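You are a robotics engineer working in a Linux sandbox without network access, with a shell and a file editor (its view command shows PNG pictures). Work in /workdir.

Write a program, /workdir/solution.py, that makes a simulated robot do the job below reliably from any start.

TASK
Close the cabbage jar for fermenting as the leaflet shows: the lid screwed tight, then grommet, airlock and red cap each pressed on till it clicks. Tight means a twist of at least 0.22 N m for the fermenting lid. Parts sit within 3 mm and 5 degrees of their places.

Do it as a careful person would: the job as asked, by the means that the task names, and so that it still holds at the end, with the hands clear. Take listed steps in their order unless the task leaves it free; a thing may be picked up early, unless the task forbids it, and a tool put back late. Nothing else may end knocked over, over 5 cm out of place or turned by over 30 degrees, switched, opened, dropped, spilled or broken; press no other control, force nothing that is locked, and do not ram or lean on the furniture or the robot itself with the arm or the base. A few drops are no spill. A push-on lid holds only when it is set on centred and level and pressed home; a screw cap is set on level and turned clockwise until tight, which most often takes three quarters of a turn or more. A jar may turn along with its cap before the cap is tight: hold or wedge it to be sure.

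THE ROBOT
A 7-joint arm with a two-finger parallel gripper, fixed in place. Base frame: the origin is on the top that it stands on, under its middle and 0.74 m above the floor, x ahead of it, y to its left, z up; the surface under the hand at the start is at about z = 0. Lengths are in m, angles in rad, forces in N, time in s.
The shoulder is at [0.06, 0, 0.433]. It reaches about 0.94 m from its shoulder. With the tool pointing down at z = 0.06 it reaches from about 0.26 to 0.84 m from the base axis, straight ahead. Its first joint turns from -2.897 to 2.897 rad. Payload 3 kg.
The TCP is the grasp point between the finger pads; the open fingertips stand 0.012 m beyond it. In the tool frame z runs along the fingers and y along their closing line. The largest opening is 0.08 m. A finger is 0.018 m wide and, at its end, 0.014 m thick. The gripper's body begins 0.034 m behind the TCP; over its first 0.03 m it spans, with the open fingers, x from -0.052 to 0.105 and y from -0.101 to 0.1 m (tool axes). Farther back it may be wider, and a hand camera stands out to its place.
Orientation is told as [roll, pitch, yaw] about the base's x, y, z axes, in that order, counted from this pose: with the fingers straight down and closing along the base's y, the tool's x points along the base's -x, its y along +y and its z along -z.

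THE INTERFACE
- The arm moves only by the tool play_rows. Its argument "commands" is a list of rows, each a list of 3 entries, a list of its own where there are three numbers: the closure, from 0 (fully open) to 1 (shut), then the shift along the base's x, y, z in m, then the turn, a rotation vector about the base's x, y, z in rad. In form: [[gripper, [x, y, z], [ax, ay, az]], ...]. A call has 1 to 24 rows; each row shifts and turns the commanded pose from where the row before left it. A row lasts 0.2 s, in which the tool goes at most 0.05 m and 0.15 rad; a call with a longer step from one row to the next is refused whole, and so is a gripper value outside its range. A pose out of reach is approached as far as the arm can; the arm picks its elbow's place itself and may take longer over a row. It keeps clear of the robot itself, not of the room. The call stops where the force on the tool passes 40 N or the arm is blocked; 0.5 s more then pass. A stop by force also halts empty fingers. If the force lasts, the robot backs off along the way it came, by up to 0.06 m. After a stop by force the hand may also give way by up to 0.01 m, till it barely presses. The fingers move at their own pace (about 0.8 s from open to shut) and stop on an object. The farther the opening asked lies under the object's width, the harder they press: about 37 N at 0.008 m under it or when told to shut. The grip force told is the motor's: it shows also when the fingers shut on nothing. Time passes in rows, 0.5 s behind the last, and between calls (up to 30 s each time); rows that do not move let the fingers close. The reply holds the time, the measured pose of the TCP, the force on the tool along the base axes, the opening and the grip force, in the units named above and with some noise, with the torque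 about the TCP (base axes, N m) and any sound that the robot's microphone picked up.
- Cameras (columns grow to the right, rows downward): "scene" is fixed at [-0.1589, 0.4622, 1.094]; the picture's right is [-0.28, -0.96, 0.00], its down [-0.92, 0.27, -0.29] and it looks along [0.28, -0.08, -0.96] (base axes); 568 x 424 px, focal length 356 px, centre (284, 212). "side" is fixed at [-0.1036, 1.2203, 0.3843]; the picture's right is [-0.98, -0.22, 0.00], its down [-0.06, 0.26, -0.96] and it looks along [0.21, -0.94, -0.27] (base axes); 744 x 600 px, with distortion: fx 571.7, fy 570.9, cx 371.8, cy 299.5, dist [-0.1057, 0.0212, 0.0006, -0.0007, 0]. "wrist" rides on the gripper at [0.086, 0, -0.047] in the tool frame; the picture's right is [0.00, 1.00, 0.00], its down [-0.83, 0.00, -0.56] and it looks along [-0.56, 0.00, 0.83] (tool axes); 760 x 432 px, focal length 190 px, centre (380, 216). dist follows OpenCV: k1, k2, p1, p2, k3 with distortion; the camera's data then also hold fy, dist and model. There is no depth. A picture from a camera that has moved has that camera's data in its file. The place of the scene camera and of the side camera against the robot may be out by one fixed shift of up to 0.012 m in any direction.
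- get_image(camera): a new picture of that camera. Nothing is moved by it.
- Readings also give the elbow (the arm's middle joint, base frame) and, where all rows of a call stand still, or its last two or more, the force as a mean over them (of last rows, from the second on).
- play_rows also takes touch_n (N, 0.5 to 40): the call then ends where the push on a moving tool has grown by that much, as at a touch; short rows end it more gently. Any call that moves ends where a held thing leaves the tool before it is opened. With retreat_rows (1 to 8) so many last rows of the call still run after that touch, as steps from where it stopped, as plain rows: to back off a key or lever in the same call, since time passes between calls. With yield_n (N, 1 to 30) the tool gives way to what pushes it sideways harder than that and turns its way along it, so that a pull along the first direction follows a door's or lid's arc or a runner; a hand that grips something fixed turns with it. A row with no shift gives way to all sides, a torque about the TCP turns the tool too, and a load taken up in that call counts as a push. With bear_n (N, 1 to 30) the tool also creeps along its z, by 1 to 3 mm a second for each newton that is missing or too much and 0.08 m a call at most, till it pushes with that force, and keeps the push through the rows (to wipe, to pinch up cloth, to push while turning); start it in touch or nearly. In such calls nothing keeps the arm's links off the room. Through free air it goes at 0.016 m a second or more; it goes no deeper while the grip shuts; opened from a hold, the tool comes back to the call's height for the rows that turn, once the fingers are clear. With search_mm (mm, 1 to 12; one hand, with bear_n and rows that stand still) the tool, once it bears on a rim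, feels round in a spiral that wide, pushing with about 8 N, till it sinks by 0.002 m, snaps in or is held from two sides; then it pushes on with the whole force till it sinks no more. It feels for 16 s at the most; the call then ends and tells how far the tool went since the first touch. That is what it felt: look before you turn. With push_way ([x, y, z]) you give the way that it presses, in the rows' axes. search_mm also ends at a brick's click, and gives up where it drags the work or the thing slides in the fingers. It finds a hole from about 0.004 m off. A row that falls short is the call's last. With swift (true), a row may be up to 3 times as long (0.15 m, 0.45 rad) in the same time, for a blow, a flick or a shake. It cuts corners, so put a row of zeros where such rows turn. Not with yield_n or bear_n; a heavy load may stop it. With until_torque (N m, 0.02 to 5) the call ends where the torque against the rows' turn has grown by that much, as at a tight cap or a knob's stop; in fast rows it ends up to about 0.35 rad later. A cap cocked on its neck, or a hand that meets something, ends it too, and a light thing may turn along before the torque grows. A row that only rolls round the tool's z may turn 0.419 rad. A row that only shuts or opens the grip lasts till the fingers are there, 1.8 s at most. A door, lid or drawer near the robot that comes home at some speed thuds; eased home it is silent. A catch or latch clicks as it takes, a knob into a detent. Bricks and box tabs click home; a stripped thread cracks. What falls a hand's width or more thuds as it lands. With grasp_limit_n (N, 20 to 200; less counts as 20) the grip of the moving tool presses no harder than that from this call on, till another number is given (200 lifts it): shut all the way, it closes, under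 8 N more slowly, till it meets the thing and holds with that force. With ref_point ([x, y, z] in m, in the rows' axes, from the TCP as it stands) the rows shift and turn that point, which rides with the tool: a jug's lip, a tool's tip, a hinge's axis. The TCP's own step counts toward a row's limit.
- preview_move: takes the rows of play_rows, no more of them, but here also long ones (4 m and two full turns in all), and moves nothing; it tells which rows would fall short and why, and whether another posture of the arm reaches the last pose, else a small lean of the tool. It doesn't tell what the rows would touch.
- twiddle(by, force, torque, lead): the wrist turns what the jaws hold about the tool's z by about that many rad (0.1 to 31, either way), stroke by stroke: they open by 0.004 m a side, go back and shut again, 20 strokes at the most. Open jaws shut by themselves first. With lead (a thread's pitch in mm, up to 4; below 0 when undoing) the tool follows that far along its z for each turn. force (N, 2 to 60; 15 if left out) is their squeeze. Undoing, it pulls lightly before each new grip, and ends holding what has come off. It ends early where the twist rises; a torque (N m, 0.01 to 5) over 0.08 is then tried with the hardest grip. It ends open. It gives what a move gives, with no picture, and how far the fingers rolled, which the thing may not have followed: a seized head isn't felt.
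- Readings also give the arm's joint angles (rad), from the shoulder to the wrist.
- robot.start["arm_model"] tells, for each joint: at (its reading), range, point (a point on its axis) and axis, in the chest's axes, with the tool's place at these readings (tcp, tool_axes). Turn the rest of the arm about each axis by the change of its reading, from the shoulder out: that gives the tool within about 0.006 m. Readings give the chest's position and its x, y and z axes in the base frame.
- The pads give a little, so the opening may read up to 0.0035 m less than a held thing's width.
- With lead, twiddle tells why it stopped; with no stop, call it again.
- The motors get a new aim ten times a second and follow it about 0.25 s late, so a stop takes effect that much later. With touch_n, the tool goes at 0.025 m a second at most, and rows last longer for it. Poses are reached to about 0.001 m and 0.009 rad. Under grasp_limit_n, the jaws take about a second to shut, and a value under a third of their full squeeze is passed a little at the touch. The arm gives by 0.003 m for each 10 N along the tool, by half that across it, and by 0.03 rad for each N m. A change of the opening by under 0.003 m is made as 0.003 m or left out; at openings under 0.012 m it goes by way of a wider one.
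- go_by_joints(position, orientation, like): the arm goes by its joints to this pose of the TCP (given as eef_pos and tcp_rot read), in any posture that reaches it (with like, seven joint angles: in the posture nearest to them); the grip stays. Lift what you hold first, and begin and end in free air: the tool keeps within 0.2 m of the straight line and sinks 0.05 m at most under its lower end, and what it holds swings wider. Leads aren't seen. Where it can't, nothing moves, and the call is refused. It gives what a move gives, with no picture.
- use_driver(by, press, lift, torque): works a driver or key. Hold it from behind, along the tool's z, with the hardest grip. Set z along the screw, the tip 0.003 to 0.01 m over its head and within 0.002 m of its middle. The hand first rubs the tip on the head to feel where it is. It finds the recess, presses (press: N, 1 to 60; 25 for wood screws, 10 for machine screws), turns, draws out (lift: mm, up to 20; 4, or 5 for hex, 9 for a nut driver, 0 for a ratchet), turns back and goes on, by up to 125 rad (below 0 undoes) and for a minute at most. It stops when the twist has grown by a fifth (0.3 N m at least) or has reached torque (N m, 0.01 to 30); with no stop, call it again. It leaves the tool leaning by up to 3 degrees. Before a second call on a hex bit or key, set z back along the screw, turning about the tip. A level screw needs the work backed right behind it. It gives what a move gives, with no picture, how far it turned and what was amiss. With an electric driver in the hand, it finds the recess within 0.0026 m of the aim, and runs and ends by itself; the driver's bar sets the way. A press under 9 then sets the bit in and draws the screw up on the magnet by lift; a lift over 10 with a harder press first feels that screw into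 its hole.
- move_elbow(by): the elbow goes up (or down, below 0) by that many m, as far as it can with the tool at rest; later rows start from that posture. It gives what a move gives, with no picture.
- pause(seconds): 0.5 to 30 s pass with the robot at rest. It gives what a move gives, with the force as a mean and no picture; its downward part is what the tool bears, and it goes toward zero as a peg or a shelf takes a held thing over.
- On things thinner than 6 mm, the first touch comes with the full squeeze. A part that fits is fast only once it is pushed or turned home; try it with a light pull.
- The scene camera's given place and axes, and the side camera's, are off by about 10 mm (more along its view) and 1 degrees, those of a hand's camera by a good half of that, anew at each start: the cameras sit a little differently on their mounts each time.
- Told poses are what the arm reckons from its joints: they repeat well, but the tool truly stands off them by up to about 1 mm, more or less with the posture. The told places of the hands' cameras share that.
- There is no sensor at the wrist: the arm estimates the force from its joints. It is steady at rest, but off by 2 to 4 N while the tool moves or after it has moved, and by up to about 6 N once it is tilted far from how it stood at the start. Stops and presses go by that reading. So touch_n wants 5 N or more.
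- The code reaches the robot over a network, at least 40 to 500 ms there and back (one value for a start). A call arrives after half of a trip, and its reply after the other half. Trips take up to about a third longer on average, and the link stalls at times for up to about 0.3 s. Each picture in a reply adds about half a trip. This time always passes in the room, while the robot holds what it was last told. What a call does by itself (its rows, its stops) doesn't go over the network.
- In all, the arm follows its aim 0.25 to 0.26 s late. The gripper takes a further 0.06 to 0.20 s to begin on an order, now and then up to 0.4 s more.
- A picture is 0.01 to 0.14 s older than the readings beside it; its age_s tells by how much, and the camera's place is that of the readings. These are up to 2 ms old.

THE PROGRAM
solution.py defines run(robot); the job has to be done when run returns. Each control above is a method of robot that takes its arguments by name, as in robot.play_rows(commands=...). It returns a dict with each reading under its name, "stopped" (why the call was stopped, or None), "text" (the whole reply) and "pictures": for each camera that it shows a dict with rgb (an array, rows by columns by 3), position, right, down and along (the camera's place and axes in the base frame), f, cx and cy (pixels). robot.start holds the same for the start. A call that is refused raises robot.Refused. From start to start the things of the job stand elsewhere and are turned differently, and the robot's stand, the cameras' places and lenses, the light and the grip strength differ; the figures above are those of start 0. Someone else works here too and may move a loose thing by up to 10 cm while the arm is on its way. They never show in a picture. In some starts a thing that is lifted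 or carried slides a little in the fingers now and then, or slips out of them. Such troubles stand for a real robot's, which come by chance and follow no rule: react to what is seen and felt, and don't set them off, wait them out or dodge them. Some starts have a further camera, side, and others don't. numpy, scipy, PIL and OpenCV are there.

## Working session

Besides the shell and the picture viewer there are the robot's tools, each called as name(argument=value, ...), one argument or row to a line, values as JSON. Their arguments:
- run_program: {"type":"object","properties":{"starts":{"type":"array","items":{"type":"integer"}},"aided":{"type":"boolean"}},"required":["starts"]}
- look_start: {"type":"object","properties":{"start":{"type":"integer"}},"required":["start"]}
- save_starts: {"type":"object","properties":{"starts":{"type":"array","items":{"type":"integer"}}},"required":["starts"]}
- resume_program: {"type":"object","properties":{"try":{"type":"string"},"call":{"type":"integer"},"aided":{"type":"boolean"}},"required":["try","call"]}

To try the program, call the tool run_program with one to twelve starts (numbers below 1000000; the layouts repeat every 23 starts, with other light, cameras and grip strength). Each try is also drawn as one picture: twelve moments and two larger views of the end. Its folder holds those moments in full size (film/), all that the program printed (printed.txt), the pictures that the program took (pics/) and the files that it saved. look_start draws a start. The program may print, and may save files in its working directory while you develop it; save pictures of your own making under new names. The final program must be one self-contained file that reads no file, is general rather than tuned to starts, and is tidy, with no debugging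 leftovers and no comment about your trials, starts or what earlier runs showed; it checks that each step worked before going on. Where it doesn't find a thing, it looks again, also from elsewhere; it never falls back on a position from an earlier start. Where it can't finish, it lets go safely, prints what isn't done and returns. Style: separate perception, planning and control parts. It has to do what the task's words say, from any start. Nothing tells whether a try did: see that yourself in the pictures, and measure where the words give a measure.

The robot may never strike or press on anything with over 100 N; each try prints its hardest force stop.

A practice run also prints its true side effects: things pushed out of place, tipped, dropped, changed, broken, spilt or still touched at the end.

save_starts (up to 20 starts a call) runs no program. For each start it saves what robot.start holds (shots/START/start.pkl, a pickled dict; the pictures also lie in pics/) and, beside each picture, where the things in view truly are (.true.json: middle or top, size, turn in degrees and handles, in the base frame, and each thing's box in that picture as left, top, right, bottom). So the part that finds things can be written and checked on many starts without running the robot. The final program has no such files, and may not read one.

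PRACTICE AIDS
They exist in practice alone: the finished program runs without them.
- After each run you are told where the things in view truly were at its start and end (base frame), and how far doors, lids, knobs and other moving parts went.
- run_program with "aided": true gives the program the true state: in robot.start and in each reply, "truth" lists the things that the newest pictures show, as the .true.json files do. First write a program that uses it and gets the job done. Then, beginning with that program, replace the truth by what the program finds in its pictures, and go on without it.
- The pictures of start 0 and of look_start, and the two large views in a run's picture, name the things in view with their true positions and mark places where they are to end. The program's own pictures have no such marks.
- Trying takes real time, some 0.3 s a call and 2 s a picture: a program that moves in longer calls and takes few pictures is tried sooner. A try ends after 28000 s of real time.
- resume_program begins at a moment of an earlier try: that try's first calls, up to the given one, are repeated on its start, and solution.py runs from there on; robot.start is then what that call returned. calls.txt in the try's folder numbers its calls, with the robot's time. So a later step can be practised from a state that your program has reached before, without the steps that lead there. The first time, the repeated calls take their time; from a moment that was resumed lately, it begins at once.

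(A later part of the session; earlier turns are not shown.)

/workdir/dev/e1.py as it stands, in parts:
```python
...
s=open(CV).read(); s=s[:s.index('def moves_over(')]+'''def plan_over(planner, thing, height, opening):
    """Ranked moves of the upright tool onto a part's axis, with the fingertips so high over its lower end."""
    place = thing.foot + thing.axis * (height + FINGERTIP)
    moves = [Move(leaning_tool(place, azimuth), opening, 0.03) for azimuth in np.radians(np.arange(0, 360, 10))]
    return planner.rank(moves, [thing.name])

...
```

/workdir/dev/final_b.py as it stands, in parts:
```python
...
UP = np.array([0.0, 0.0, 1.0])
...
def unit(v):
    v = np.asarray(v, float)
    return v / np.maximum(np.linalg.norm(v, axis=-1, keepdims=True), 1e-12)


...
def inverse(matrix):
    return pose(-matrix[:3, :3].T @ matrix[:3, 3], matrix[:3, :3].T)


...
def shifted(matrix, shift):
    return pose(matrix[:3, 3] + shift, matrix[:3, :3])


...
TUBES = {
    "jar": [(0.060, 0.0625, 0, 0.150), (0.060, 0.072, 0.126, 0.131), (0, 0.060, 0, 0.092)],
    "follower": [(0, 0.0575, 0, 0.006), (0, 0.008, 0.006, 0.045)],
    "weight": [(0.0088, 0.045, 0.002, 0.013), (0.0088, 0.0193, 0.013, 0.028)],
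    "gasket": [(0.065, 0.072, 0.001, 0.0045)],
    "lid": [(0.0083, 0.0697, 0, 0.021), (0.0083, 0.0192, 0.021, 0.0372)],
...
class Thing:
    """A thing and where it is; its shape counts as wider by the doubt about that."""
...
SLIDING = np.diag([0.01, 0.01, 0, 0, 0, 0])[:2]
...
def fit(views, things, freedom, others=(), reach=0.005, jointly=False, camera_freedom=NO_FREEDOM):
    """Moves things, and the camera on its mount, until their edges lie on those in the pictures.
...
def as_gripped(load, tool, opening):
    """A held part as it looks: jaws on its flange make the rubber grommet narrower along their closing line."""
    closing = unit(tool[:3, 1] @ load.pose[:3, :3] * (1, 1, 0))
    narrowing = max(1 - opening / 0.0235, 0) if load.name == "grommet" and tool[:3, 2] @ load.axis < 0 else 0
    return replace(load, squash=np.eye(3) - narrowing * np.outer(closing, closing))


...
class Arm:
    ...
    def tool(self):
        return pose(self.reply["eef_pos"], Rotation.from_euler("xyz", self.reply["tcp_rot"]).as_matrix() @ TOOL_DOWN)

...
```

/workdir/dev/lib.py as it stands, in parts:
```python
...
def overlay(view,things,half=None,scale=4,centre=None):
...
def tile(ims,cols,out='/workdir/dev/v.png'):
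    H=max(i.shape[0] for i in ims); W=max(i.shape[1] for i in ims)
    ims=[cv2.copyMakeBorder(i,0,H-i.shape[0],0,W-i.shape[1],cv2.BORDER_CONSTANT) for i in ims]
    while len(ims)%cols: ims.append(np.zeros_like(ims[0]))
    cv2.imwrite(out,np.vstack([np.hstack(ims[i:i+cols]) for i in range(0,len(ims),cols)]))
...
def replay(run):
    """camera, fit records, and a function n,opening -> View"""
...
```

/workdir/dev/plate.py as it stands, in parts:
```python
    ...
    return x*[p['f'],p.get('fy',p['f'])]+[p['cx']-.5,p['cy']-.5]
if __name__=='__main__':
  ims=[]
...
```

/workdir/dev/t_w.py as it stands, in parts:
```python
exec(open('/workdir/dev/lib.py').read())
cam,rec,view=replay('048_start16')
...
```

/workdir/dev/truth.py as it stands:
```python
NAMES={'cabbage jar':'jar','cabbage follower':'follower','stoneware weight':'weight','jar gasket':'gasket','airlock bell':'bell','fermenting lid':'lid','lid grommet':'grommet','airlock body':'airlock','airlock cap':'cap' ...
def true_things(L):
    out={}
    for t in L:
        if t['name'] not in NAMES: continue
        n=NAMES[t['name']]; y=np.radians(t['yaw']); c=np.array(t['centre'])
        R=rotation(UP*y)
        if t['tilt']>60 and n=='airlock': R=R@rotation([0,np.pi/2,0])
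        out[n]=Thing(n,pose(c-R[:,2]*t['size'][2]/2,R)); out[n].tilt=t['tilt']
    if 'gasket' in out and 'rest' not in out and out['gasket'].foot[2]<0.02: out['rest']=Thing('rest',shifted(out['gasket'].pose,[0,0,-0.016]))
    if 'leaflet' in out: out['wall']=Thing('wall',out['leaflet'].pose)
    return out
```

View /workdir/runs/089_start244/film.png

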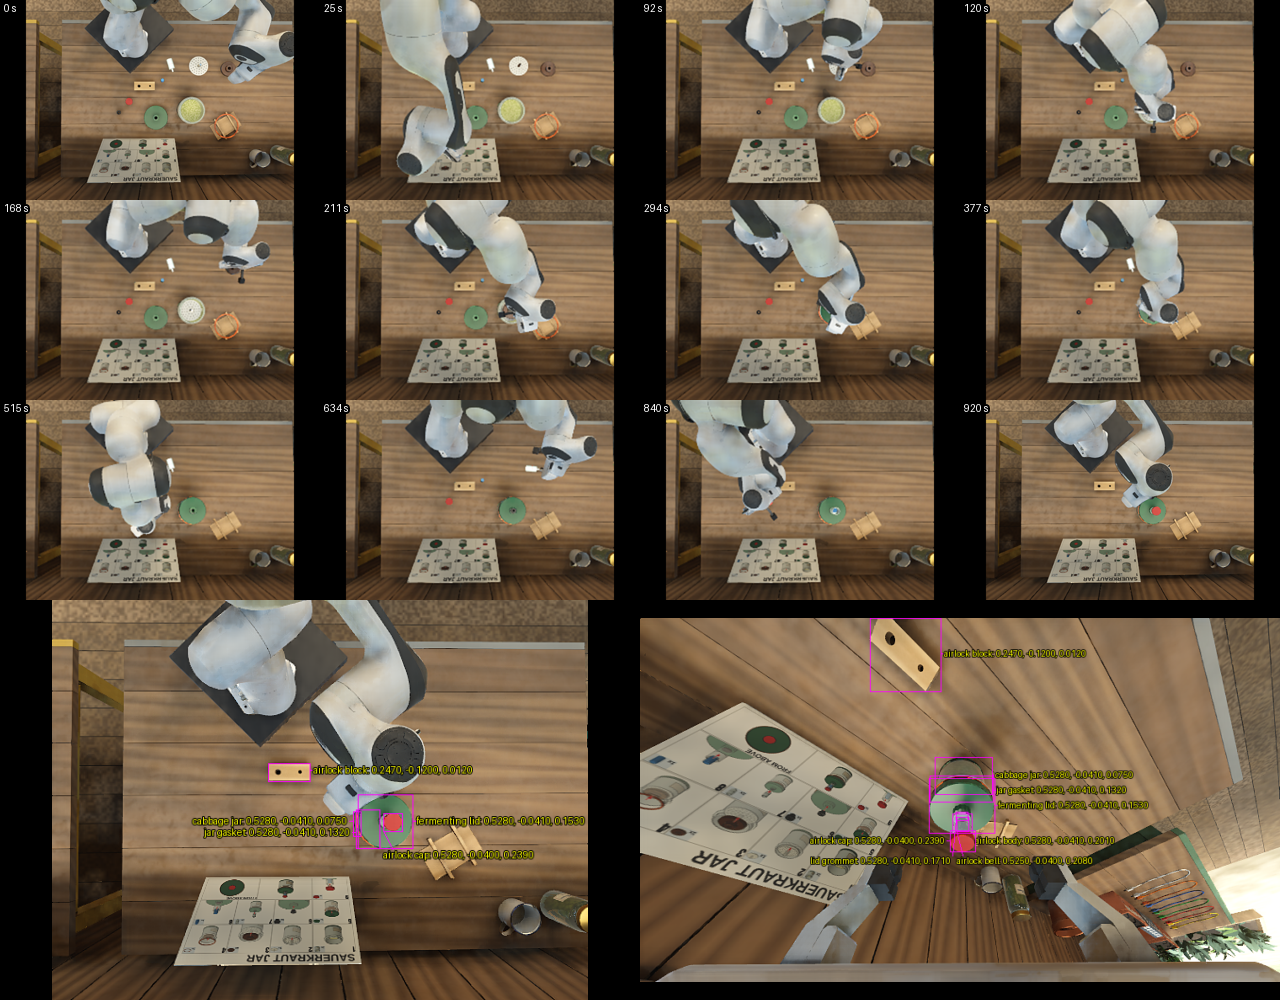

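```bash
cd /workdir; cat dev/lib.py; cat dev/log.py | head -90; ls runs/087_start224 | head; ls runs/087_start224/pics | head -5; ls runs | tail -60 | tr '\n' ' '
```

```text
import pickle,time,json,glob,sys
for f in sorted(glob.glob('/workdir/src/*.py')): exec(compile(open(f).read(),f,'exec'))
exec(open('/workdir/dev/truth.py').read())
def load(s): return pickle.load(open(f'/workdir/shots/{s}/start.pkl','rb'))
def truths(s):
    T={}
    for k in (s%23,s):
      for f in glob.glob(f'/workdir/shots/{k}/pics/*.true.json'):
        for t in json.load(open(f))['things']: T[t['name']]=t
    return true_things(T.values())

def survey(s):
    d=pickle.load(open(glob.glob(f'/workdir/runs/02[23]_start{s%23+23}/survey.pkl')[0],'rb'))
    S=d['start']; tool=pose(S['eef_pos'],Rotation.from_euler('xyz',S['tcp_rot']).as_matrix()@TOOL_DOWN)
    cam=Camera(S['pictures']['wrist'],tool); V=[]
    for v in d['views']:
        p=dict(v['pic']); p['rgb']=cv2.imdecode(p['rgb'],1); V.append(View(cam,p,0.08))
    return cam,V,true_things(d['truth'].values()),S
def overlay(view,things,half=None,scale=4,centre=None):
    c=view.project(centre if centre is not None else things[0].middle); half=half or 40
    M=np.array([[scale,0,-scale*(c[0]-half)],[0,scale,-scale*(c[1]-half)]])
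    im=np.clip(cv2.warpAffine(view.rgb,M,(2*half*scale,)*2,flags=cv2.INTER_CUBIC),0,255).astype(np.uint8)[:,:,::-1].copy()
    for t in things:
        m=match_edges(view,t,[o for o in things if o is not t],0.0004)
        if m is None: continue
        for p,r,w in zip(view.project(transform(t.pose,m.points)),m.misses(t.pose),m.weights):
            cv2.circle(im,tuple((M@[*p,1]*8).round().astype(int)),9,(0,255,255) if abs(r)<1 and w>.3 else (255,0,255),-1,cv2.LINE_AA,3)
    return im
def tile(ims,cols,out='/workdir/dev/v.png'):
    H=max(i.shape[0] for i in ims); W=max(i.shape[1] for i in ims)
    ims=[cv2.copyMakeBorder(i,0,H-i.shape[0],0,W-i.shape[1],cv2.BORDER_CONSTANT) for i in ims]
    while len(ims)%cols: ims.append(np.zeros_like(ims[0]))
    cv2.imwrite(out,np.vstack([np.hstack(ims[i:i+cols]) for i in range(0,len(ims),cols)]))
def closeups(s):
    d=pickle.load(open(f'/workdir/runs/024_start{s}/survey.pkl','rb'))
    S=d['start']; tool=pose(S['eef_pos'],Rotation.from_euler('xyz',S['tcp_rot']).as_matrix()@TOOL_DOWN)
    cam=Camera(S['pictures']['wrist'],tool); V={}
    for v in d['views']:
        p=dict(v['pic']); p['rgb']=cv2.imdecode(p['rgb'],1); V.setdefault(v['tag'],[]).append(View(cam,p,0.08))
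    W=true_things(d['truth'].values()); N=['lid','follower','cap','bell']
    fit(V['far'],[W[n] for n in N],SLIDING,[W['jar']],0.012,camera_freedom=MOUNT_FREEDOM)
    fit(V['far']+V['lid']+V['follower']+V['cap'],[W[n] for n in N],SLIDING,[W['jar']],0.003,camera_freedom=MOUNT_FREEDOM)
    return cam,V,W

def replay(run):
    """camera, fit records, and a function n,opening -> View"""
    from PIL import Image
    lens,tm,corr,rec=pickle.load(open(f'/workdir/runs/{run}/fits.pkl','rb'))
    cam=Camera.__new__(Camera); cam.lens,cam.told_mount,cam.correction=lens,tm,corr
    files=sorted(glob.glob(f'/workdir/runs/{run}/pics/*_wrist.png'),key=lambda f:int(f.split('/')[-1].split('_')[0]))
    def view(n,opening):
        p=json.load(open(files[n][:-3]+'json')); p['rgb']=np.array(Image.open(files[n]).convert('RGB')); v=View(cam,p,opening); v.n=n; return v
    return cam,rec,view
def th(l): return [Thing(n,p) for n,p in l]
def offline(run,n=11):
    """calibrated camera, things read, view(n,opening), planner of a plain run"""
    from PIL import Image
    S=load(int(run.split('start')[1])); tool=pose(S['eef_pos'],Rotation.from_euler('xyz',S['tcp_rot']).as_matrix()@TOOL_DOWN)
    cam=Camera(S['pictures']['wrist'],tool)
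    files=sorted(glob.glob(f'/workdir/runs/{run}/pics/*_wrist.png'),key=lambda f:int(f.split('/')[-1].split('_')[0]))
    def view(n,opening=0.08):
        p=json.load(open(files[n][:-3]+'json')); p['rgb']=np.array(Image.open(files[n]).convert('RGB')); v=View(cam,p,opening); v.n=n; return v
    import os; c=f'/workdir/runs/{run}/off.pkl'
    if os.path.exists(c): cam.correction,T=pickle.load(open(c,'rb')); T={k:Thing(k,p) for k,p in T.items()}
    else:
        V=[view(i) for i in range(1,n+1)]; assert calibrate(V); T=read_table(V); pickle.dump((cam.correction,{k:t.pose for k,t in T.items()}),open(c,'wb'))
    return cam,T,view,Planner(Kinematics(S),T)
# ---- development logging ----
import pickle as _pickle
_T={}; _n=[0,0]; _rec=[]
def _log(*a): print(*a,flush=True)
def _pic(self):
    self.hold(2); o=self._listen(self.robot.get_image(camera='wrist')); _n[0]+=1; _T.clear()
    for t in o.get('truth',[]): _T[NAMES.get(t['name'])]=t
    if o.get('heard'): _log('   HEARD in picture',o['heard'])
    return o['pictures']['wrist']
Arm.picture=_pic
_no=Arm._note
def _note(self,r):
    _n[1]+=1
    if r.get('heard'): _log('   HEARD',r['heard'],'t',r['clock'],r['eef_pos'],r['contact_force'])
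    if r['stopped']: _log('   stop t',r['clock'],r['eef_pos'],r['contact_force'],r['stopped'][:70])
    return _no(self,r)
Arm._note=_note
_sw=Arm.swing
def _swing(self,j,t):
    ok=_sw(self,j,t)
    if not ok: _log('   REFUSED',np.round(self.joints,2),np.round(j,2))
    elif np.abs(self.joints-j).max()>0.6: _log('   posture off',np.round(self.joints-j,2))
    return ok
Arm.swing=_swing
def _err(t):
    u=_T.get(t.name)
    return 'tilt %.0f'%np.degrees(tilt_of(t.pose)) if not u else 'err %s tilt %.0f/%d'%(np.round((t.middle-u['centre'])*1000,1),np.degrees(tilt_of(t.pose)),u['tilt'])
def _trace(cls,name):
    g=getattr(cls,name)
    def w(self,*a):
        _log(name,*[x for x in a if isinstance(x,str)],'t',self.arm.reply['clock'],np.round(self.arm.tool[:3,3],4))
        return g(self,*a)
    setattr(cls,name,w)
for _k in ('take','set_down','let_go','set_on_jar','inspect','screw_lid','press_home','reseat','find_again','withdraw','recover','find_jar_again','drag_nearer'): _trace(Job,_k)
_su=Workplace.survey
def _survey(self):
    _su(self); _log('survey',_n[0],'pics',np.round(self.camera.correction[:3,3]*1000,1),np.round(np.degrees(rotation_vector(self.camera.correction[:3,:3])),2),sorted(set(LOOKS)-set(self.things)))
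    _n.append(1)
    _pickle.dump((self.camera.correction,{k:t.pose for k,t in self.things.items()}),open('state.pkl','wb'))
Workplace.survey=_survey
_fi=find
def find(views,name,*a,**k):
    on=len(_n)>2
    if on: _n.append(1)
    t=_fi(views,name,*a,**k)
    if on: _n.pop()
    if on or t is None: _log('  find',name,t and (np.round(t.middle,3),_err(t)))
    return t
_ff=find_fallen
def find_fallen(views,name,*a):
    _n.append(1); t=_ff(views,name,*a); _n.pop()
    _log('  pic',_n[0],'fallen',name,t and (np.round(t.middle,3),_err(t)))
    return t
_rs=unevenness
def unevenness(v,t):
    c=_rs(v,t); _log('  pic',v.n,'rim %.2f'%c); return c
_rw=right_way_round
def right_way_round(v,t):
    t=_rw(v,t); _log('  right way',_err(t)); return t
_ts=shows_blue
def shows_blue(v,p):
    c=_ts(v,p); _log('  pic',_n[0],'blue at %.3f'%p[2],c); return c
_ho=Arm.hold
def _hold(self,rows=1,**o):
    r=_ho(self,rows,**o)
    if o: _log('   bear',o,self.reply['eef_pos'],self.reply['contact_force'])
    return r
Arm.hold=_hold
_lo=Workplace.look
def _look(self):
    v=_lo(self); v.n=_n[0]; return v
Workplace.look=_look
_fit=fit
def fit(views,things,freedom,others=(),reach=0.005,jointly=False,camera_freedom=NO_FREEDOM):
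    out=_fit(views,things,freedom,others,reach,jointly,camera_freedom)
    if len(_n)==3:
        c=views[0].camera
        _rec.append(dict(views=[(v.n,v.opening) for v in views],things=[(t.name,t.pose) for t in things],others=[(t.name,t.pose) for t in others],freedom=freedom,reach=reach,jointly=jointly,truth=dict(_T),out=[t.pose for t in out[0]],conf=out[1]))
        _pickle.dump((c.lens,c.told_mount,c.correction,_rec),open('fits.pkl','wb'))
        if jointly: _log('  pic',_n[0],'stack','+'.join(t.name for t in things),'conf',out[1].round(2),'moved',np.round((out[0][0].middle-things[0].middle)*1000,1),_err(out[0][0]))
    return out
_bf=best_fit
def best_fit(views,starts,freedom,others,reach,**k):
    t,c=_bf(views,starts,freedom,others,reach,**k)
    if len(_n)==3: _log('  pic',_n[0],'fit',t.name,len(starts),'conf %.2f'%c,'moved',np.round((t.middle-starts[0].middle)*1000,1),_err(t),'w %.4f'%views[0].opening)
    return t,c
_ex=Planner._explore
def _explore(self,*a):
    p=_ex(self,*a); _log('   RRT',p and [np.round(self.arm.forward(j)[0][:3,3],2).tolist() for j in p]); return p
Planner._explore=_explore
calls.txt
film
film.png
fits.pkl
pics
printed.txt
solution.py
state.pkl
000_scene.json
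000_scene.png
000_side.json
000_side.png
000_wrist.json
068_start208 068_start209 068_start210 068_start211 070_start200 071_start200 072_start200 073_start200 074_start200 074_start202 074_start208 074_start209 075_start202 077_start202 078_start202 078_start206 079_start206 080_start202 081_start212 081_start213 081_start214 081_start215 081_start216 081_start217 081_start218 081_start219 081_start220 081_start221 081_start222 081_start223 083_start216 084_start216 085_start214 085_start215 086_start214 087_start224 087_start225 087_start226 087_start227 087_start228 087_start229 087_start230 087_start231 087_start232 087_start233 087_start234 087_start235 088_start225 089_start236 089_start237 089_start238 089_start239 089_start240 089_start241 089_start242 089_start243 089_start244 089_start245 089_start246 089_start247 
```

```bash
cd /workdir; cat > /tmp/held.py <<'EOF'
exec(open('/workdir/dev/lib.py').read())
import os
def cases(name):
    out=[]
    for run in sorted(os.listdir('runs')):
        if int(run[:3])<60 or not os.path.exists(f'runs/{run}/fits.pkl') or not os.path.exists(f'runs/{run}/pics'): continue
        try: cam,rec,view=replay(run)
        except Exception as e: continue
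        # pictures in which the held part and the stack were both fitted
        for i,r in enumerate(rec):
            if not r['jointly'] or len(r['views'])!=1: continue
            n=r['views'][0][0]
            h=[q for q in rec if q['views']==r['views'] and q['things'][0][0]==name and not q['jointly']]
            if not h or name not in r['truth'] or r['things'][0][0] not in r['truth']: continue
            out.append(dict(run=run,n=n,opening=r['views'][0][1],stack=r,held=h,view=view,rec=rec,cam=cam))
    return out
if __name__=='__main__':
  name=sys.argv[1]
  C=cases(name); print(len(C)); last={}
  for c in C: last.setdefault(c['run'],[]).append(c)
  for run,cs in last.items():
    if len(cs)!=2: continue
    a,b=cs; va,vb=a['view'](a['n'],a['opening']),b['view'](b['n'],b['opening'])
    prior=vb.tool@inverse(va.tool)@a['held'][0]['things'][0][1]
    m=b['stack']['things'][0][0]; T=b['stack']['truth']
    se=Thing(m,b['stack']['out'][0]).middle-T[m]['centre']; se[2]=0
    fw=unit((np.array(T[name]['centre'])-vb.eye)*(1,1,0)); A=np.array([fw,np.cross(UP,fw),UP])
    e0=Thing(name,prior).middle-T[name]['centre']-se; e1=Thing(name,b['held'][0]['out'][0]).middle-T[name]['centre']-se
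    print(run,'lean %4.0f'%np.degrees(np.arcsin(vb.tool[:3,2]@fw)),'prior',np.round(A@e0*1000,1),'fit',np.round(A@e1*1000,1),'stack',np.round(A@se*1000,1)[:2],len(a['held']),len(b['held']))
EOF
python3 /tmp/held.py bell
```

```text
92
060_start47 lean    0 prior [-0.4  0.5 -1. ] fit [-0.8  0.2  0. ] stack [ 0.2 -0.4] 1 1
060_start48 lean   15 prior [ 2.  -0.2 -1.4] fit [-1.8 -0.   1.1] stack [-0.6 -0.4] 1 1
060_start49 lean   87 prior [-1.8  0.5 -0.9] fit [-0.   1.  -1.8] stack [ 0.8 -1.2] 1 1
060_start62 lean    8 prior [ 0.1 -0.6 -1.2] fit [-1.9 -0.3  0.5] stack [ 0.1 -0.2] 1 1
060_start63 lean   25 prior [ 0.5  1.  -0.9] fit [-1.2  0.2  0.4] stack [-0.3 -0.8] 1 1
060_start64 lean  -35 prior [-1.5 -0.7 -1.6] fit [-1.2 -0.8 -0.4] stack [1.9 0.4] 1 1
060_start65 lean    0 prior [-0.6 -0.8 -0.6] fit [-0.2  0.2  0. ] stack [-0.3  0.5] 1 1
060_start67 lean   -8 prior [-0.3 -0.9 -0. ] fit [-0.1  0.3  0.3] stack [ 0.3 -0.4] 1 1
060_start68 lean    8 prior [-0.4 -1.7 -0.2] fit [-0.  -0.8  0.2] stack [1.3 0.9] 1 1
060_start79 lean   15 prior [-1.6 -0.4  0.1] fit [-2.5  0.   1. ] stack [1.  0.5] 1 1
060_start82 lean    8 prior [-0.9 -0.9 -1. ] fit [-1.8 -0.3  1.7] stack [0.6 0.2] 1 1
060_start89 lean    8 prior [-1.4 -0.4 -0.7] fit [-1.7 -0.1 -0.3] stack [ 0.1 -0.5] 1 1
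062_start101 lean  -25 prior [-0.3 -0.1 -0.5] fit [-0.2 -0.2 -0.4] stack [-0.6 -0.5] 1 1
062_start70 lean    0 prior [-0.  -1.  -0.3] fit [-1.9 -1.   1.5] stack [-0.6  0.5] 1 1
062_start78 lean  -25 prior [ 0.9  0.7 -0.8] fit [ 1.   0.5 -1.4] stack [-2.3  0.3] 1 1
074_start200 lean   -8 prior [ 0.2  1.  -0.7] fit [-0.4  0.3  0.2] stack [ 0.6 -0.7] 1 1
074_start208 lean    0 prior [-0.2 -0.1  0.3] fit [-0.5  0.5  1. ] stack [-0.1  0.3] 1 1
074_start209 lean   15 prior [-1.6  0.1 -0.2] fit [-1.8  0.9  0.1] stack [0.9 0. ] 1 1
078_start202 lean   35 prior [-2.3 -0.6 -1. ] fit [-3.3 -0.4 -0.4] stack [ 2.3 -0.3] 1 1
078_start206 lean    8 prior [ 0.5  1.7 -0.9] fit [-0.9  0.1  0.4] stack [-0.5 -0.8] 1 1
081_start212 lean   -0 prior [-0.5  2.1 -1.2] fit [-1.   0.5 -0.1] stack [-0.5 -0.3] 1 1
081_start213 lean   25 prior [-0.9 -0.6 -1.1] fit [-3.3 -0.8  0. ] stack [0.1 1.7] 1 1
081_start217 lean   81 prior [-2.2  0.5  0.6] fit [-0.7  0.3 -1.2] stack [0.8 0.2] 1 1
081_start218 lean    0 prior [-0.5 -0.6 -0.8] fit [-1.8 -0.3  1. ] stack [ 0.9 -0.4] 1 1
081_start219 lean   25 prior [-0.2 -0.2 -0.4] fit [-3.3 -0.2  1.4] stack [-0.4  0.4] 1 1
081_start220 lean    8 prior [-2.   0.9 -0.1] fit [ 0.2  0.2 -0.1] stack [ 0.9 -0.1] 1 1
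081_start221 lean  -25 prior [-0.8 -0.2 -0.1] fit [-0.2 -0.7 -0.8] stack [-2.   0.2] 1 1
081_start222 lean  -15 prior [-0.5  0.6 -1.3] fit [-0.2  0.2 -0.9] stack [-0.4 -0.1] 1 1
081_start223 lean    8 prior [-0.1  0.4 -0.6] fit [-0.6 -0.3  0.2] stack [0.7 1.1] 1 1
085_start214 lean    0 prior [-0.7  1.  -0.5] fit [-3.3  0.9  1.7] stack [ 1.6 -0.6] 1 1
085_start215 lean  -15 prior [-0.5 -0.6 -0.9] fit [-0.1 -0.4 -1. ] stack [0.  1.2] 1 1
087_start224 lean   25 prior [ 0.2 -1.3 -0.2] fit [-2.4 -0.3  1.8] stack [-0.2  1.3] 1 1
087_start225 lean  -35 prior [-1.8  0.9 -0.8] fit [-1.2  0.3 -0.4] stack [ 2.4 -0.5] 1 1
087_start226 lean   -0 prior [ 0.9  0.3 -0.7] fit [-0.9 -0.4  0.9] stack [-0.3 -1. ] 1 1
087_start227 lean    8 prior [ 1.1  0.1 -0.8] fit [-0.8  0.5  0.2] stack [-0.8 -0.4] 1 1
087_start228 lean   -8 prior [-0.1 -0.6 -0.9] fit [-0.4  0.1 -1. ] stack [-1.  -0.6] 1 1
087_start229 lean    8 prior [ 1.1  0.9 -1. ] fit [-1.4  0.3  0.5] stack [-1.  -0.3] 1 1
087_start230 lean  -25 prior [ 1.2 -0.2  0.1] fit [ 0.1 -0.3  0.5] stack [-0.  -0.5] 1 1
087_start231 lean    0 prior [-0.9  0.4 -0.4] fit [-1.7 -0.   0.7] stack [-0.7  0.1] 1 1
087_start232 lean   15 prior [ 2.   1.1 -0.9] fit [-2.  -0.2  1. ] stack [-1.3 -0.4] 1 1
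087_start233 lean    0 prior [ 0.7  0.3 -0.1] fit [-1.6 -0.3  0.6] stack [-1.1  1.2] 1 1
087_start234 lean   -0 prior [-1.3 -0.7 -0.7] fit [-1.5  0.7  0.8] stack [0.7 0. ] 1 1
087_start235 lean    0 prior [ 0.4  0.6 -0.8] fit [-1.3  0.3  0.9] stack [-0.5 -0.4] 1 1
```

```bash
cd /workdir; cat > /tmp/h2.py <<'EOF'
__name__='x'; exec(open('/tmp/held.py').read())
C=cases('bell'); last={}
for c in C: last[c['run']]=c
ims=[]
for run in ['081_start213','081_start219','085_start214','087_start232','087_start228','087_start230']:
    b=last[run]; v=b['view'](b['n'],b['opening'])
    t=Thing('bell',b['held'][0]['out'][0]); a=Thing('airlock',b['stack']['out'][0])
    ims.append(overlay(v,[t,a],half=55,scale=4,centre=t.foot))
tile(ims,3)
EOF
python3 /tmp/h2.py
```

```text
(no output)
```

View /workdir/dev/v.png

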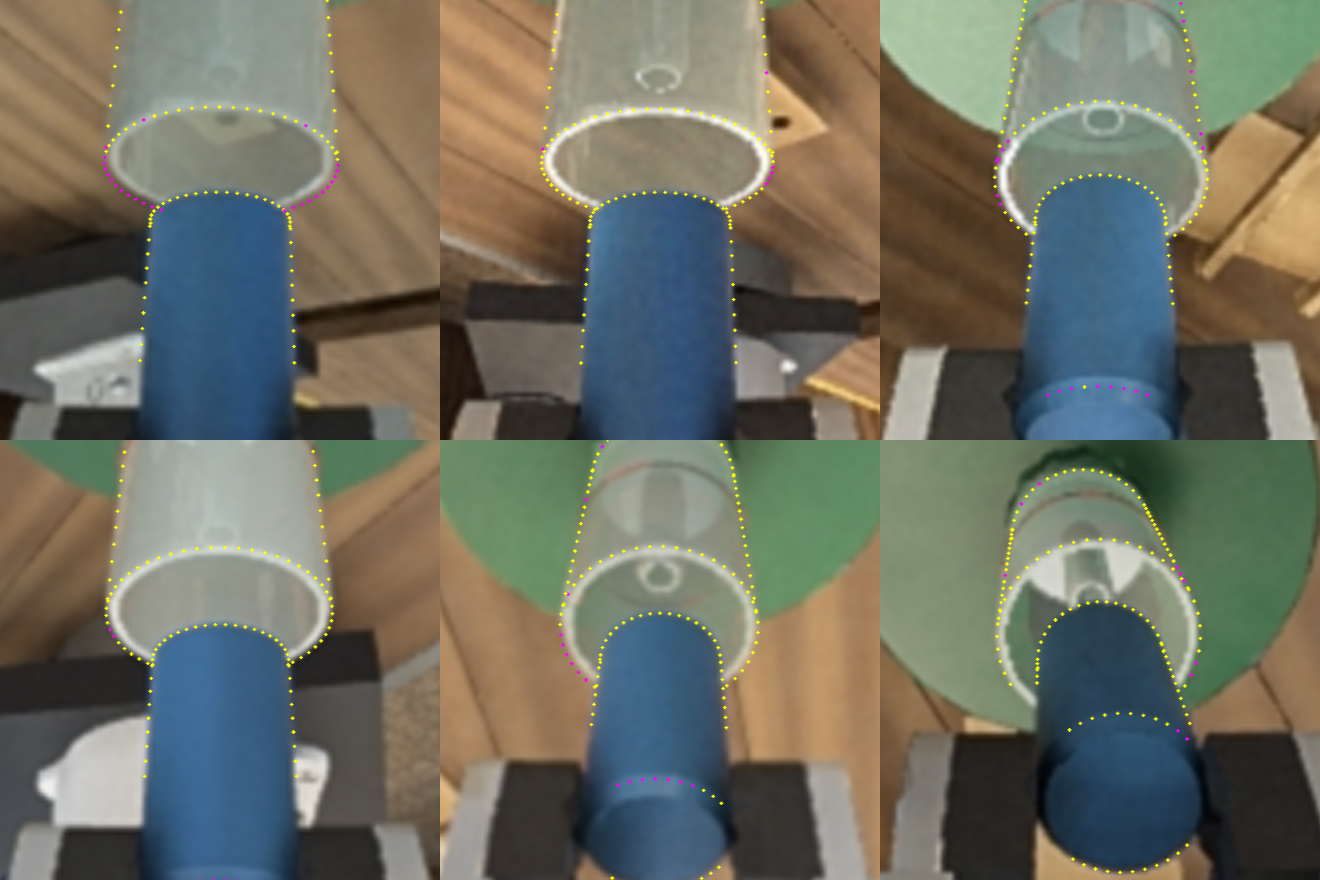

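```bash
cd /workdir; cat > /tmp/h3.py <<'EOF'
__name__='x'; exec(open('/tmp/held.py').read())
def dataset(name):
    last={}
    for c in cases(name): last.setdefault(c['run'],[]).append(c)
    D=[]
    for run,cs in last.items():
        if len(cs)<2: continue
        a,b=cs[-2:]
        if b['n']!=a['n']+1: continue
        g=[q for q in a['rec'] if q['things'][0][0]==name and q['views'][0][0]==a['n']-1 and len(q['views'])==1]
        if not g: continue
        g=g[0]
        D.append(dict(run=run,g=g,a=a,b=b,vg=a['view'](*g['views'][0]),va=a['view'](a['n'],a['opening']),vb=a['view'](b['n'],b['opening'])))
    return D
def chain(d,name,free,grip_free=None,stackfree=SLIDING/4,dz=0):
    g,a,b=d['g'],d['a'],d['b']
    t=th(g['things'])[0]; v=d['vg']
    if grip_free is not False:
        (t,),_=fit([v],[as_gripped(t,v.tool,v.opening)],grip_free if grip_free is not None else g['freedom'],th(g['others']),0.006)
    held=inverse(v.tool)@t.pose; prior=held
    st=[replace(s,pose=shifted(s.pose,UP*dz)) for s in th(a['stack']['things'])]
    for c,v in ((a,d['va']),(b,d['vb'])):
        t=as_gripped(Thing(name,v.tool@held),v.tool,v.opening)
        (t,),_=fit([v],[t],free(v.tool,t),th(c['held'][0]['others']),0.006); held=inverse(v.tool)@t.pose
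        st,_=fit([v],st,stackfree,[o for o in th(c['stack']['others']) if o.name!=name]+[t],0.003,jointly=True)
    T=b['stack']['truth']; se=st[0].middle-T[st[0].name]['centre']; se[2]=0
    fw=unit((np.array(T[name]['centre'])-v.eye)*(1,1,0)); A=np.array([fw,np.cross(UP,fw),UP])
    return np.r_[A@(t.middle-T[name]['centre']-se)*1000,A@(Thing(name,v.tool@prior).middle-T[name]['centre']-se)*1000,(A@se)[:2]*1000,np.degrees(np.arcsin(v.tool[:3,2]@fw))]
def report(tag,E):
    E=np.array(E); print('%-40s'%tag,'fit mean',E[:,:3].mean(0).round(2),'sd',E[:,:3].std(0).round(2),'max %.1f'%np.hypot(E[:,0],E[:,1]).max(),'| prior mean',E[:,3:6].mean(0).round(2),'sd',E[:,3:6].std(0).round(2),'| stack sd',E[:,6:8].std(0).round(2),flush=True)
def mk(ac,al,up=0.004):
    def f(tool,load):
        across,closing,along=tool[:3,:3].T
        return np.array([np.r_[s,0,0,0] for s in (ac*across,0.0006*closing,al*along,up*UP)])
    return f
EOF
cat > /tmp/h4.py <<'EOF'
exec(open('/tmp/h3.py').read())
D=dataset('bell'); print(len(D))
for model in ([(0,0.0103,0.0005,0.035)],[(0,0.0105,0.0005,0.035)],[(0,0.0105,0.0,0.036)],[(0,0.0105,0.0003,0.033),(0,0.0092,0.033,0.036)]):
    TUBES['bell']=model
    if len(model)==2: pass
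    for ac,al in ((0.001,0.002),(0.0003,0.0003),(0.0001,0.0001)):
        E=[chain(d,'bell',mk(ac,al)) for d in D]
        report(str(model)+str((ac,al)),E)
EOF
time python3 /tmp/h4.py
```

```text
44
[(0, 0.0103, 0.0005, 0.035)](0.001, 0.002) fit mean [-0.8   0.03  0.15] sd [1.5  0.48 0.94] max 6.2 | prior mean [-0.08  0.02 -0.54] sd [1.38 0.5  0.49] | stack sd [1.03 0.68]
[(0, 0.0103, 0.0005, 0.035)](0.0003, 0.0003) fit mean [-0.33  0.03 -0.18] sd [1.43 0.48 0.7 ] max 7.6 | prior mean [-0.08  0.02 -0.54] sd [1.37 0.5  0.49] | stack sd [1.03 0.68]
[(0, 0.0103, 0.0005, 0.035)](0.0001, 0.0001) fit mean [-0.11  0.02 -0.34] sd [1.38 0.48 0.53] max 7.7 | prior mean [-0.08  0.02 -0.54] sd [1.38 0.5  0.49] | stack sd [1.03 0.68]
[(0, 0.0105, 0.0005, 0.035)](0.001, 0.002) fit mean [ 0.16  0.03 -0.61] sd [1.45 0.48 1.13] max 7.0 | prior mean [ 0.16  0.01 -0.54] sd [1.36 0.5  0.47] | stack sd [1.04 0.68]
[(0, 0.0105, 0.0005, 0.035)](0.0003, 0.0003) fit mean [ 0.17  0.02 -0.58] sd [1.36 0.47 0.8 ] max 7.6 | prior mean [ 0.16  0.01 -0.54] sd [1.36 0.5  0.47] | stack sd [1.03 0.68]
[(0, 0.0105, 0.0005, 0.035)](0.0001, 0.0001) fit mean [ 0.18  0.01 -0.53] sd [1.36 0.46 0.57] max 7.7 | prior mean [ 0.16  0.01 -0.54] sd [1.36 0.5  0.47] | stack sd [1.03 0.68]
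[(0, 0.0105, 0.0, 0.036)](0.001, 0.002)  fit mean [ 1.31  0.02 -1.22] sd [1.26 0.48 1.53] max 6.4 | prior mean [ 0.44  0.01 -0.08] sd [1.39 0.5  0.48] | stack sd [1.03 0.68]
[(0, 0.0105, 0.0, 0.036)](0.0003, 0.0003) fit mean [ 0.7   0.02 -0.53] sd [1.29 0.49 1.31] max 7.1 | prior mean [ 0.44  0.01 -0.08] sd [1.39 0.5  0.48] | stack sd [1.03 0.68]
[(0, 0.0105, 0.0, 0.036)](0.0001, 0.0001) fit mean [ 0.47  0.02 -0.19] sd [1.37 0.48 0.98] max 7.1 | prior mean [ 0.44  0.01 -0.08] sd [1.39 0.5  0.48] | stack sd [1.03 0.68]
[(0, 0.0105, 0.0003, 0.033), (0, 0.0092, 0.033, 0.036)](0.001, 0.002) fit mean [0.42 0.03 0.08] sd [2.35 0.48 1.22] max 15.0 | prior mean [ 0.93  0.02 -0.07] sd [2.29 0.5  0.76] | stack sd [1.03 0.68]
[(0, 0.0105, 0.0003, 0.033), (0, 0.0092, 0.033, 0.036)](0.0003, 0.0003) fit mean [ 0.8   0.04 -0.02] sd [2.31 0.47 0.93] max 13.9 | prior mean [ 0.93  0.02 -0.07] sd [2.29 0.5  0.76] | stack sd [1.03 0.68]
[(0, 0.0105, 0.0003, 0.033), (0, 0.0092, 0.033, 0.036)](0.0001, 0.0001) fit mean [ 0.91  0.04 -0.03] sd [2.31 0.47 0.9 ] max 13.6 | prior mean [ 0.92  0.02 -0.07] sd [2.29 0.5  0.76] | stack sd [1.03 0.68]
real	1m20.369s
user	1m20.308s
sys	0m0.216s
```

```bash
cd /workdir; cat > /tmp/h4.py <<'EOF'
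exec(open('/tmp/h3.py').read())
D=dataset('bell'); print(len(D))
TUBES['bell']=[(0,0.0105,0.0005,0.035)]
for d in D:
    e=chain(d,'bell',mk(0.0003,0.0003)); e2=chain(d,'bell',mk(0.0001,0.0001),grip_free=False)
    print(d['run'],'lean %4.0f'%e[8],'fit',e[:3].round(1),'prior',e[3:6].round(1),'no grip fit',e2[:3].round(1),e2[3:6].round(1),'stack',e[6:8].round(1),[n for n,_ in d['a']['stack']['things']])
EOF
time python3 /tmp/h4.py
```

```text
44
060_start47 lean    0 fit [-0.1  0.2 -0.5] prior [ 0.1  0.3 -0.8] no grip fit [-0.2  0.2 -0.4] [-0.2  0.  -0.8] stack [ 0.2 -0.4] ['airlock']
060_start48 lean   15 fit [ 1.  -0.  -1.2] prior [ 0.9  0.1 -1.1] no grip fit [ 0.2 -0.  -0.4] [ 0.2 -0.  -1.1] stack [-0.6 -0.4] ['airlock']
060_start49 lean   87 fit [-0.5  0.7 -1.3] prior [-1.1  0.4 -0.3] no grip fit [-1.1  0.5 -0.3] [-1.3  1.7  0.1] stack [ 0.8 -1.2] ['airlock']
060_start62 lean    8 fit [-0.9 -0.3 -0.1] prior [-0.3 -0.5 -0.8] no grip fit [-0.7 -0.3 -0.2] [-0.6 -0.8 -0.8] stack [ 0.1 -0.2] ['airlock']
060_start63 lean   25 fit [ 1.5  0.2 -0.8] prior [ 1.9  0.3 -0.9] no grip fit [0.  0.3 0.2] [ 0.1 -0.7 -0.9] stack [-0.3 -0.8] ['airlock']
060_start64 lean  -35 fit [-0.7 -0.8 -2.3] prior [-1.  -0.9 -1.3] no grip fit [-1.  -0.7 -1.5] [-1.2 -0.1 -1.3] stack [1.9 0.4] ['airlock']
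060_start65 lean    0 fit [ 0.3  0.2 -0.3] prior [ 0.1  0.3 -0.1] no grip fit [-0.4  0.3  0.2] [-0.5  0.1 -0.2] stack [-0.3  0.5] ['airlock']
060_start67 lean   -8 fit [ 0.4  0.3 -0.2] prior [ 0.3  0.2 -0.1] no grip fit [-0.4  0.4  0.4] [-0.5  1.1 -0.1] stack [ 0.3 -0.4] ['airlock']
060_start68 lean    8 fit [ 0.7 -0.9 -0.1] prior [ 1.  -0.7 -0.3] no grip fit [-0.2 -0.9  0.6] [-0.2 -0.4 -0.2] stack [1.3 1. ] ['airlock']
060_start79 lean   15 fit [-1.   0.   0.2] prior [-0.3 -0.  -0.4] no grip fit [-0.6  0.   0.1] [-0.5  0.4 -0.4] stack [1.  0.5] ['airlock']
060_start82 lean    8 fit [ 1.  -0.3 -0.8] prior [ 0.8 -0.4 -0.6] no grip fit [ 0.1 -0.3 -0. ] [ 0.1  0.1 -0.6] stack [0.6 0.2] ['airlock']
060_start89 lean    8 fit [-1.2 -0.1 -0.6] prior [-1.2 -0.1 -0.5] no grip fit [-1.3 -0.1 -0.5] [-1.3  0.6 -0.5] stack [ 0.1 -0.5] ['airlock']
062_start101 lean  -25 fit [ 0.4 -0.3 -1.3] prior [ 0.  -0.2 -0.8] no grip fit [-0.1 -0.3 -0.7] [-0.2 -1.1 -0.8] stack [-0.6 -0.5] ['airlock']
062_start70 lean    0 fit [-1.  -1.1  1. ] prior [-0.2 -1.3 -0.1] no grip fit [-0.4 -1.   0.8] [-0.3 -1.6 -0.1] stack [-0.6  0.5] ['airlock']
062_start78 lean  -25 fit [ 1.5  0.5 -2.3] prior [ 0.8  0.4 -0.6] no grip fit [ 0.6  0.5 -0.9] [ 0.4 -0.1 -0.6] stack [-2.3  0.3] ['airlock']
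074_start200 lean   -8 fit [ 0.4  0.3 -0.6] prior [ 0.4  0.4 -0.4] no grip fit [-0.3  0.2  0. ] [-0.4 -0.3 -0.4] stack [ 0.6 -0.7] ['airlock']
074_start208 lean    0 fit [0.2 0.6 0.5] prior [ 0.3  0.4 -0.1] no grip fit [-0.1  0.5  0.7] [-0.2  1.1 -0.1] stack [-0.1  0.3] ['airlock']
074_start209 lean   15 fit [-1.   0.9 -0.3] prior [-0.7  1.1 -0.4] no grip fit [-0.8  0.9 -0.3] [-0.8  1.2 -0.4] stack [0.9 0. ] ['airlock']
078_start202 lean   35 fit [-1.3 -0.4 -1.1] prior [-1.6 -0.6 -1. ] no grip fit [-1.3 -0.4 -1.1] [-1.3 -0.5 -1. ] stack [ 2.3 -0.3] ['airlock']
078_start206 lean    8 fit [-0.1  0.1  0.1] prior [ 0.6 -0.  -0.6] no grip fit [ 0.2  0.1 -0.1] [ 0.3 -0.7 -0.6] stack [-0.5 -0.8] ['airlock']
080_start202 lean  -22 fit [7.6 0.7 1. ] prior [7.6 0.8 1.2] no grip fit [7.9 0.7 0.6] [8.  0.6 0.1] stack [-2.1 -1.3] ['airlock']
081_start212 lean   -0 fit [-0.1  0.5 -0.9] prior [-0.   0.8 -1.2] no grip fit [-0.4  0.5 -0.6] [-0.4  0.3 -1.2] stack [-0.5 -0.3] ['airlock']
081_start213 lean   25 fit [ 0.3 -0.8 -1.9] prior [-0.2 -0.7 -1.4] no grip fit [-0.3 -0.8 -1.4] [-0.3 -1.1 -1.4] stack [0.1 1.7] ['airlock']
081_start217 lean   81 fit [-1.1  0.4 -0.2] prior [-1.5  0.5  0.4] no grip fit [-1.9 -0.1  1.5] [-2.   0.3  0.2] stack [0.8 0.2] ['airlock']
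081_start218 lean    0 fit [-0.7 -0.3  0.3] prior [ 0.2 -0.3 -1. ] no grip fit [-0.7 -0.3  0.3] [-0.6  1.1 -1. ] stack [ 0.9 -0.5] ['airlock']
081_start219 lean   25 fit [ 0.7 -0.3 -0.8] prior [ 0.2 -0.2 -0.4] no grip fit [-0.3 -0.3 -0.1] [-0.3 -0.8 -0.4] stack [-0.4  0.4] ['airlock']
081_start220 lean    8 fit [0.1 0.2 0. ] prior [-0.8  0.  -0.1] no grip fit [-0.7  0.3  0.4] [-0.8 -0.1 -0.1] stack [ 0.9 -0.1] ['airlock']
081_start221 lean  -25 fit [ 0.2 -0.7 -1.5] prior [-0.7 -0.5 -0.1] no grip fit [-0.4 -0.7 -0.6] [-0.6 -0.8 -0.1] stack [-2.   0.1] ['airlock']
081_start222 lean  -15 fit [ 0.5  0.2 -1.7] prior [ 0.   0.1 -1.2] no grip fit [ 0.1  0.2 -1.3] [ 0.   0.5 -1.2] stack [-0.4 -0.1] ['airlock']
081_start223 lean    8 fit [ 0.1 -0.2 -0.1] prior [ 0.4 -0.2 -0.3] no grip fit [-0.5 -0.2  0.4] [-0.5 -0.9 -0.4] stack [0.7 1.1] ['airlock']
085_start214 lean    0 fit [-0.9  0.9 -0.8] prior [-1.1  0.9 -0.3] no grip fit [-1.5  1.   0.6] [-1.4  1.2 -0.3] stack [ 1.6 -0.6] ['airlock']
085_start215 lean  -15 fit [ 0.5 -0.4 -1.8] prior [ 0.  -0.4 -1. ] no grip fit [ 0.2 -0.4 -1.4] [ 0.2 -0.6 -1. ] stack [0.  1.2] ['airlock']
087_start224 lean   25 fit [ 1.4 -0.3 -0.5] prior [ 1.2 -0.3 -0.2] no grip fit [ 0.3 -0.3  0.3] [ 0.3  0.  -0.2] stack [-0.2  1.3] ['airlock']
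087_start225 lean  -35 fit [-0.7  0.3 -1.7] prior [-1.2  0.3 -0.5] no grip fit [-0.9  0.3 -1.3] [-1.   0.3 -0.5] stack [ 2.4 -0.5] ['airlock']
087_start226 lean   -0 fit [ 0.  -0.4  0.2] prior [ 0.4 -0.4 -0.4] no grip fit [-0.3 -0.4  0.4] [-0.3  0.1 -0.4] stack [-0.3 -1. ] ['airlock']
087_start227 lean    8 fit [ 0.2  0.4 -0.3] prior [ 0.7  0.3 -0.8] no grip fit [ 0.2  0.4 -0.3] [ 0.2  0.5 -0.8] stack [-0.8 -0.4] ['airlock']
087_start228 lean   -8 fit [ 0.1  0.1 -1.6] prior [-0.3  0.1 -0.9] no grip fit [-0.3  0.1 -1.2] [-0.4  0.8 -0.9] stack [-1.  -0.6] ['airlock']
087_start229 lean    8 fit [-0.2  0.3 -0.1] prior [ 0.5  0.5 -0.9] no grip fit [ 0.8  0.3 -1.4] [ 0.8  0.1 -0.9] stack [-1.  -0.3] ['airlock']
087_start230 lean  -25 fit [ 0.8 -0.3 -0.7] prior [ 0.5 -0.4 -0.2] no grip fit [ 0.4 -0.4 -0.2] [ 0.4  0.3 -0.2] stack [-0.  -0.5] ['airlock']
087_start231 lean    0 fit [-0.9 -0.   0.1] prior [-0.5 -0.  -0.3] no grip fit [-1.1 -0.1  0.3] [-1.1 -0.9 -0.3] stack [-0.7  0.1] ['airlock']
087_start232 lean   15 fit [ 1.3 -0.3 -1.4] prior [ 1.1 -0.2 -1. ] no grip fit [ 0.3 -0.2 -0.4] [ 0.3 -0.9 -1.1] stack [-1.3 -0.4] ['airlock']
087_start233 lean    0 fit [-0.7 -0.2 -0. ] prior [-0.4 -0.3 -0.4] no grip fit [-0.8 -0.2 -0. ] [-0.8  0.1 -0.4] stack [-1.1  1.2] ['airlock']
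087_start234 lean   -0 fit [-0.7  0.7  0.3] prior [-0.2  0.6 -0.5] no grip fit [-0.5  0.7  0.1] [-0.4  1.4 -0.5] stack [ 0.7 -0. ] ['airlock']
087_start235 lean    0 fit [-0.2  0.3  0.1] prior [ 0.4  0.4 -0.8] no grip fit [-0.4  0.3  0.3] [-0.4 -0.8 -0.8] stack [-0.5 -0.4] ['airlock']
real	0m14.376s
user	0m14.354s
sys	0m0.188s
```

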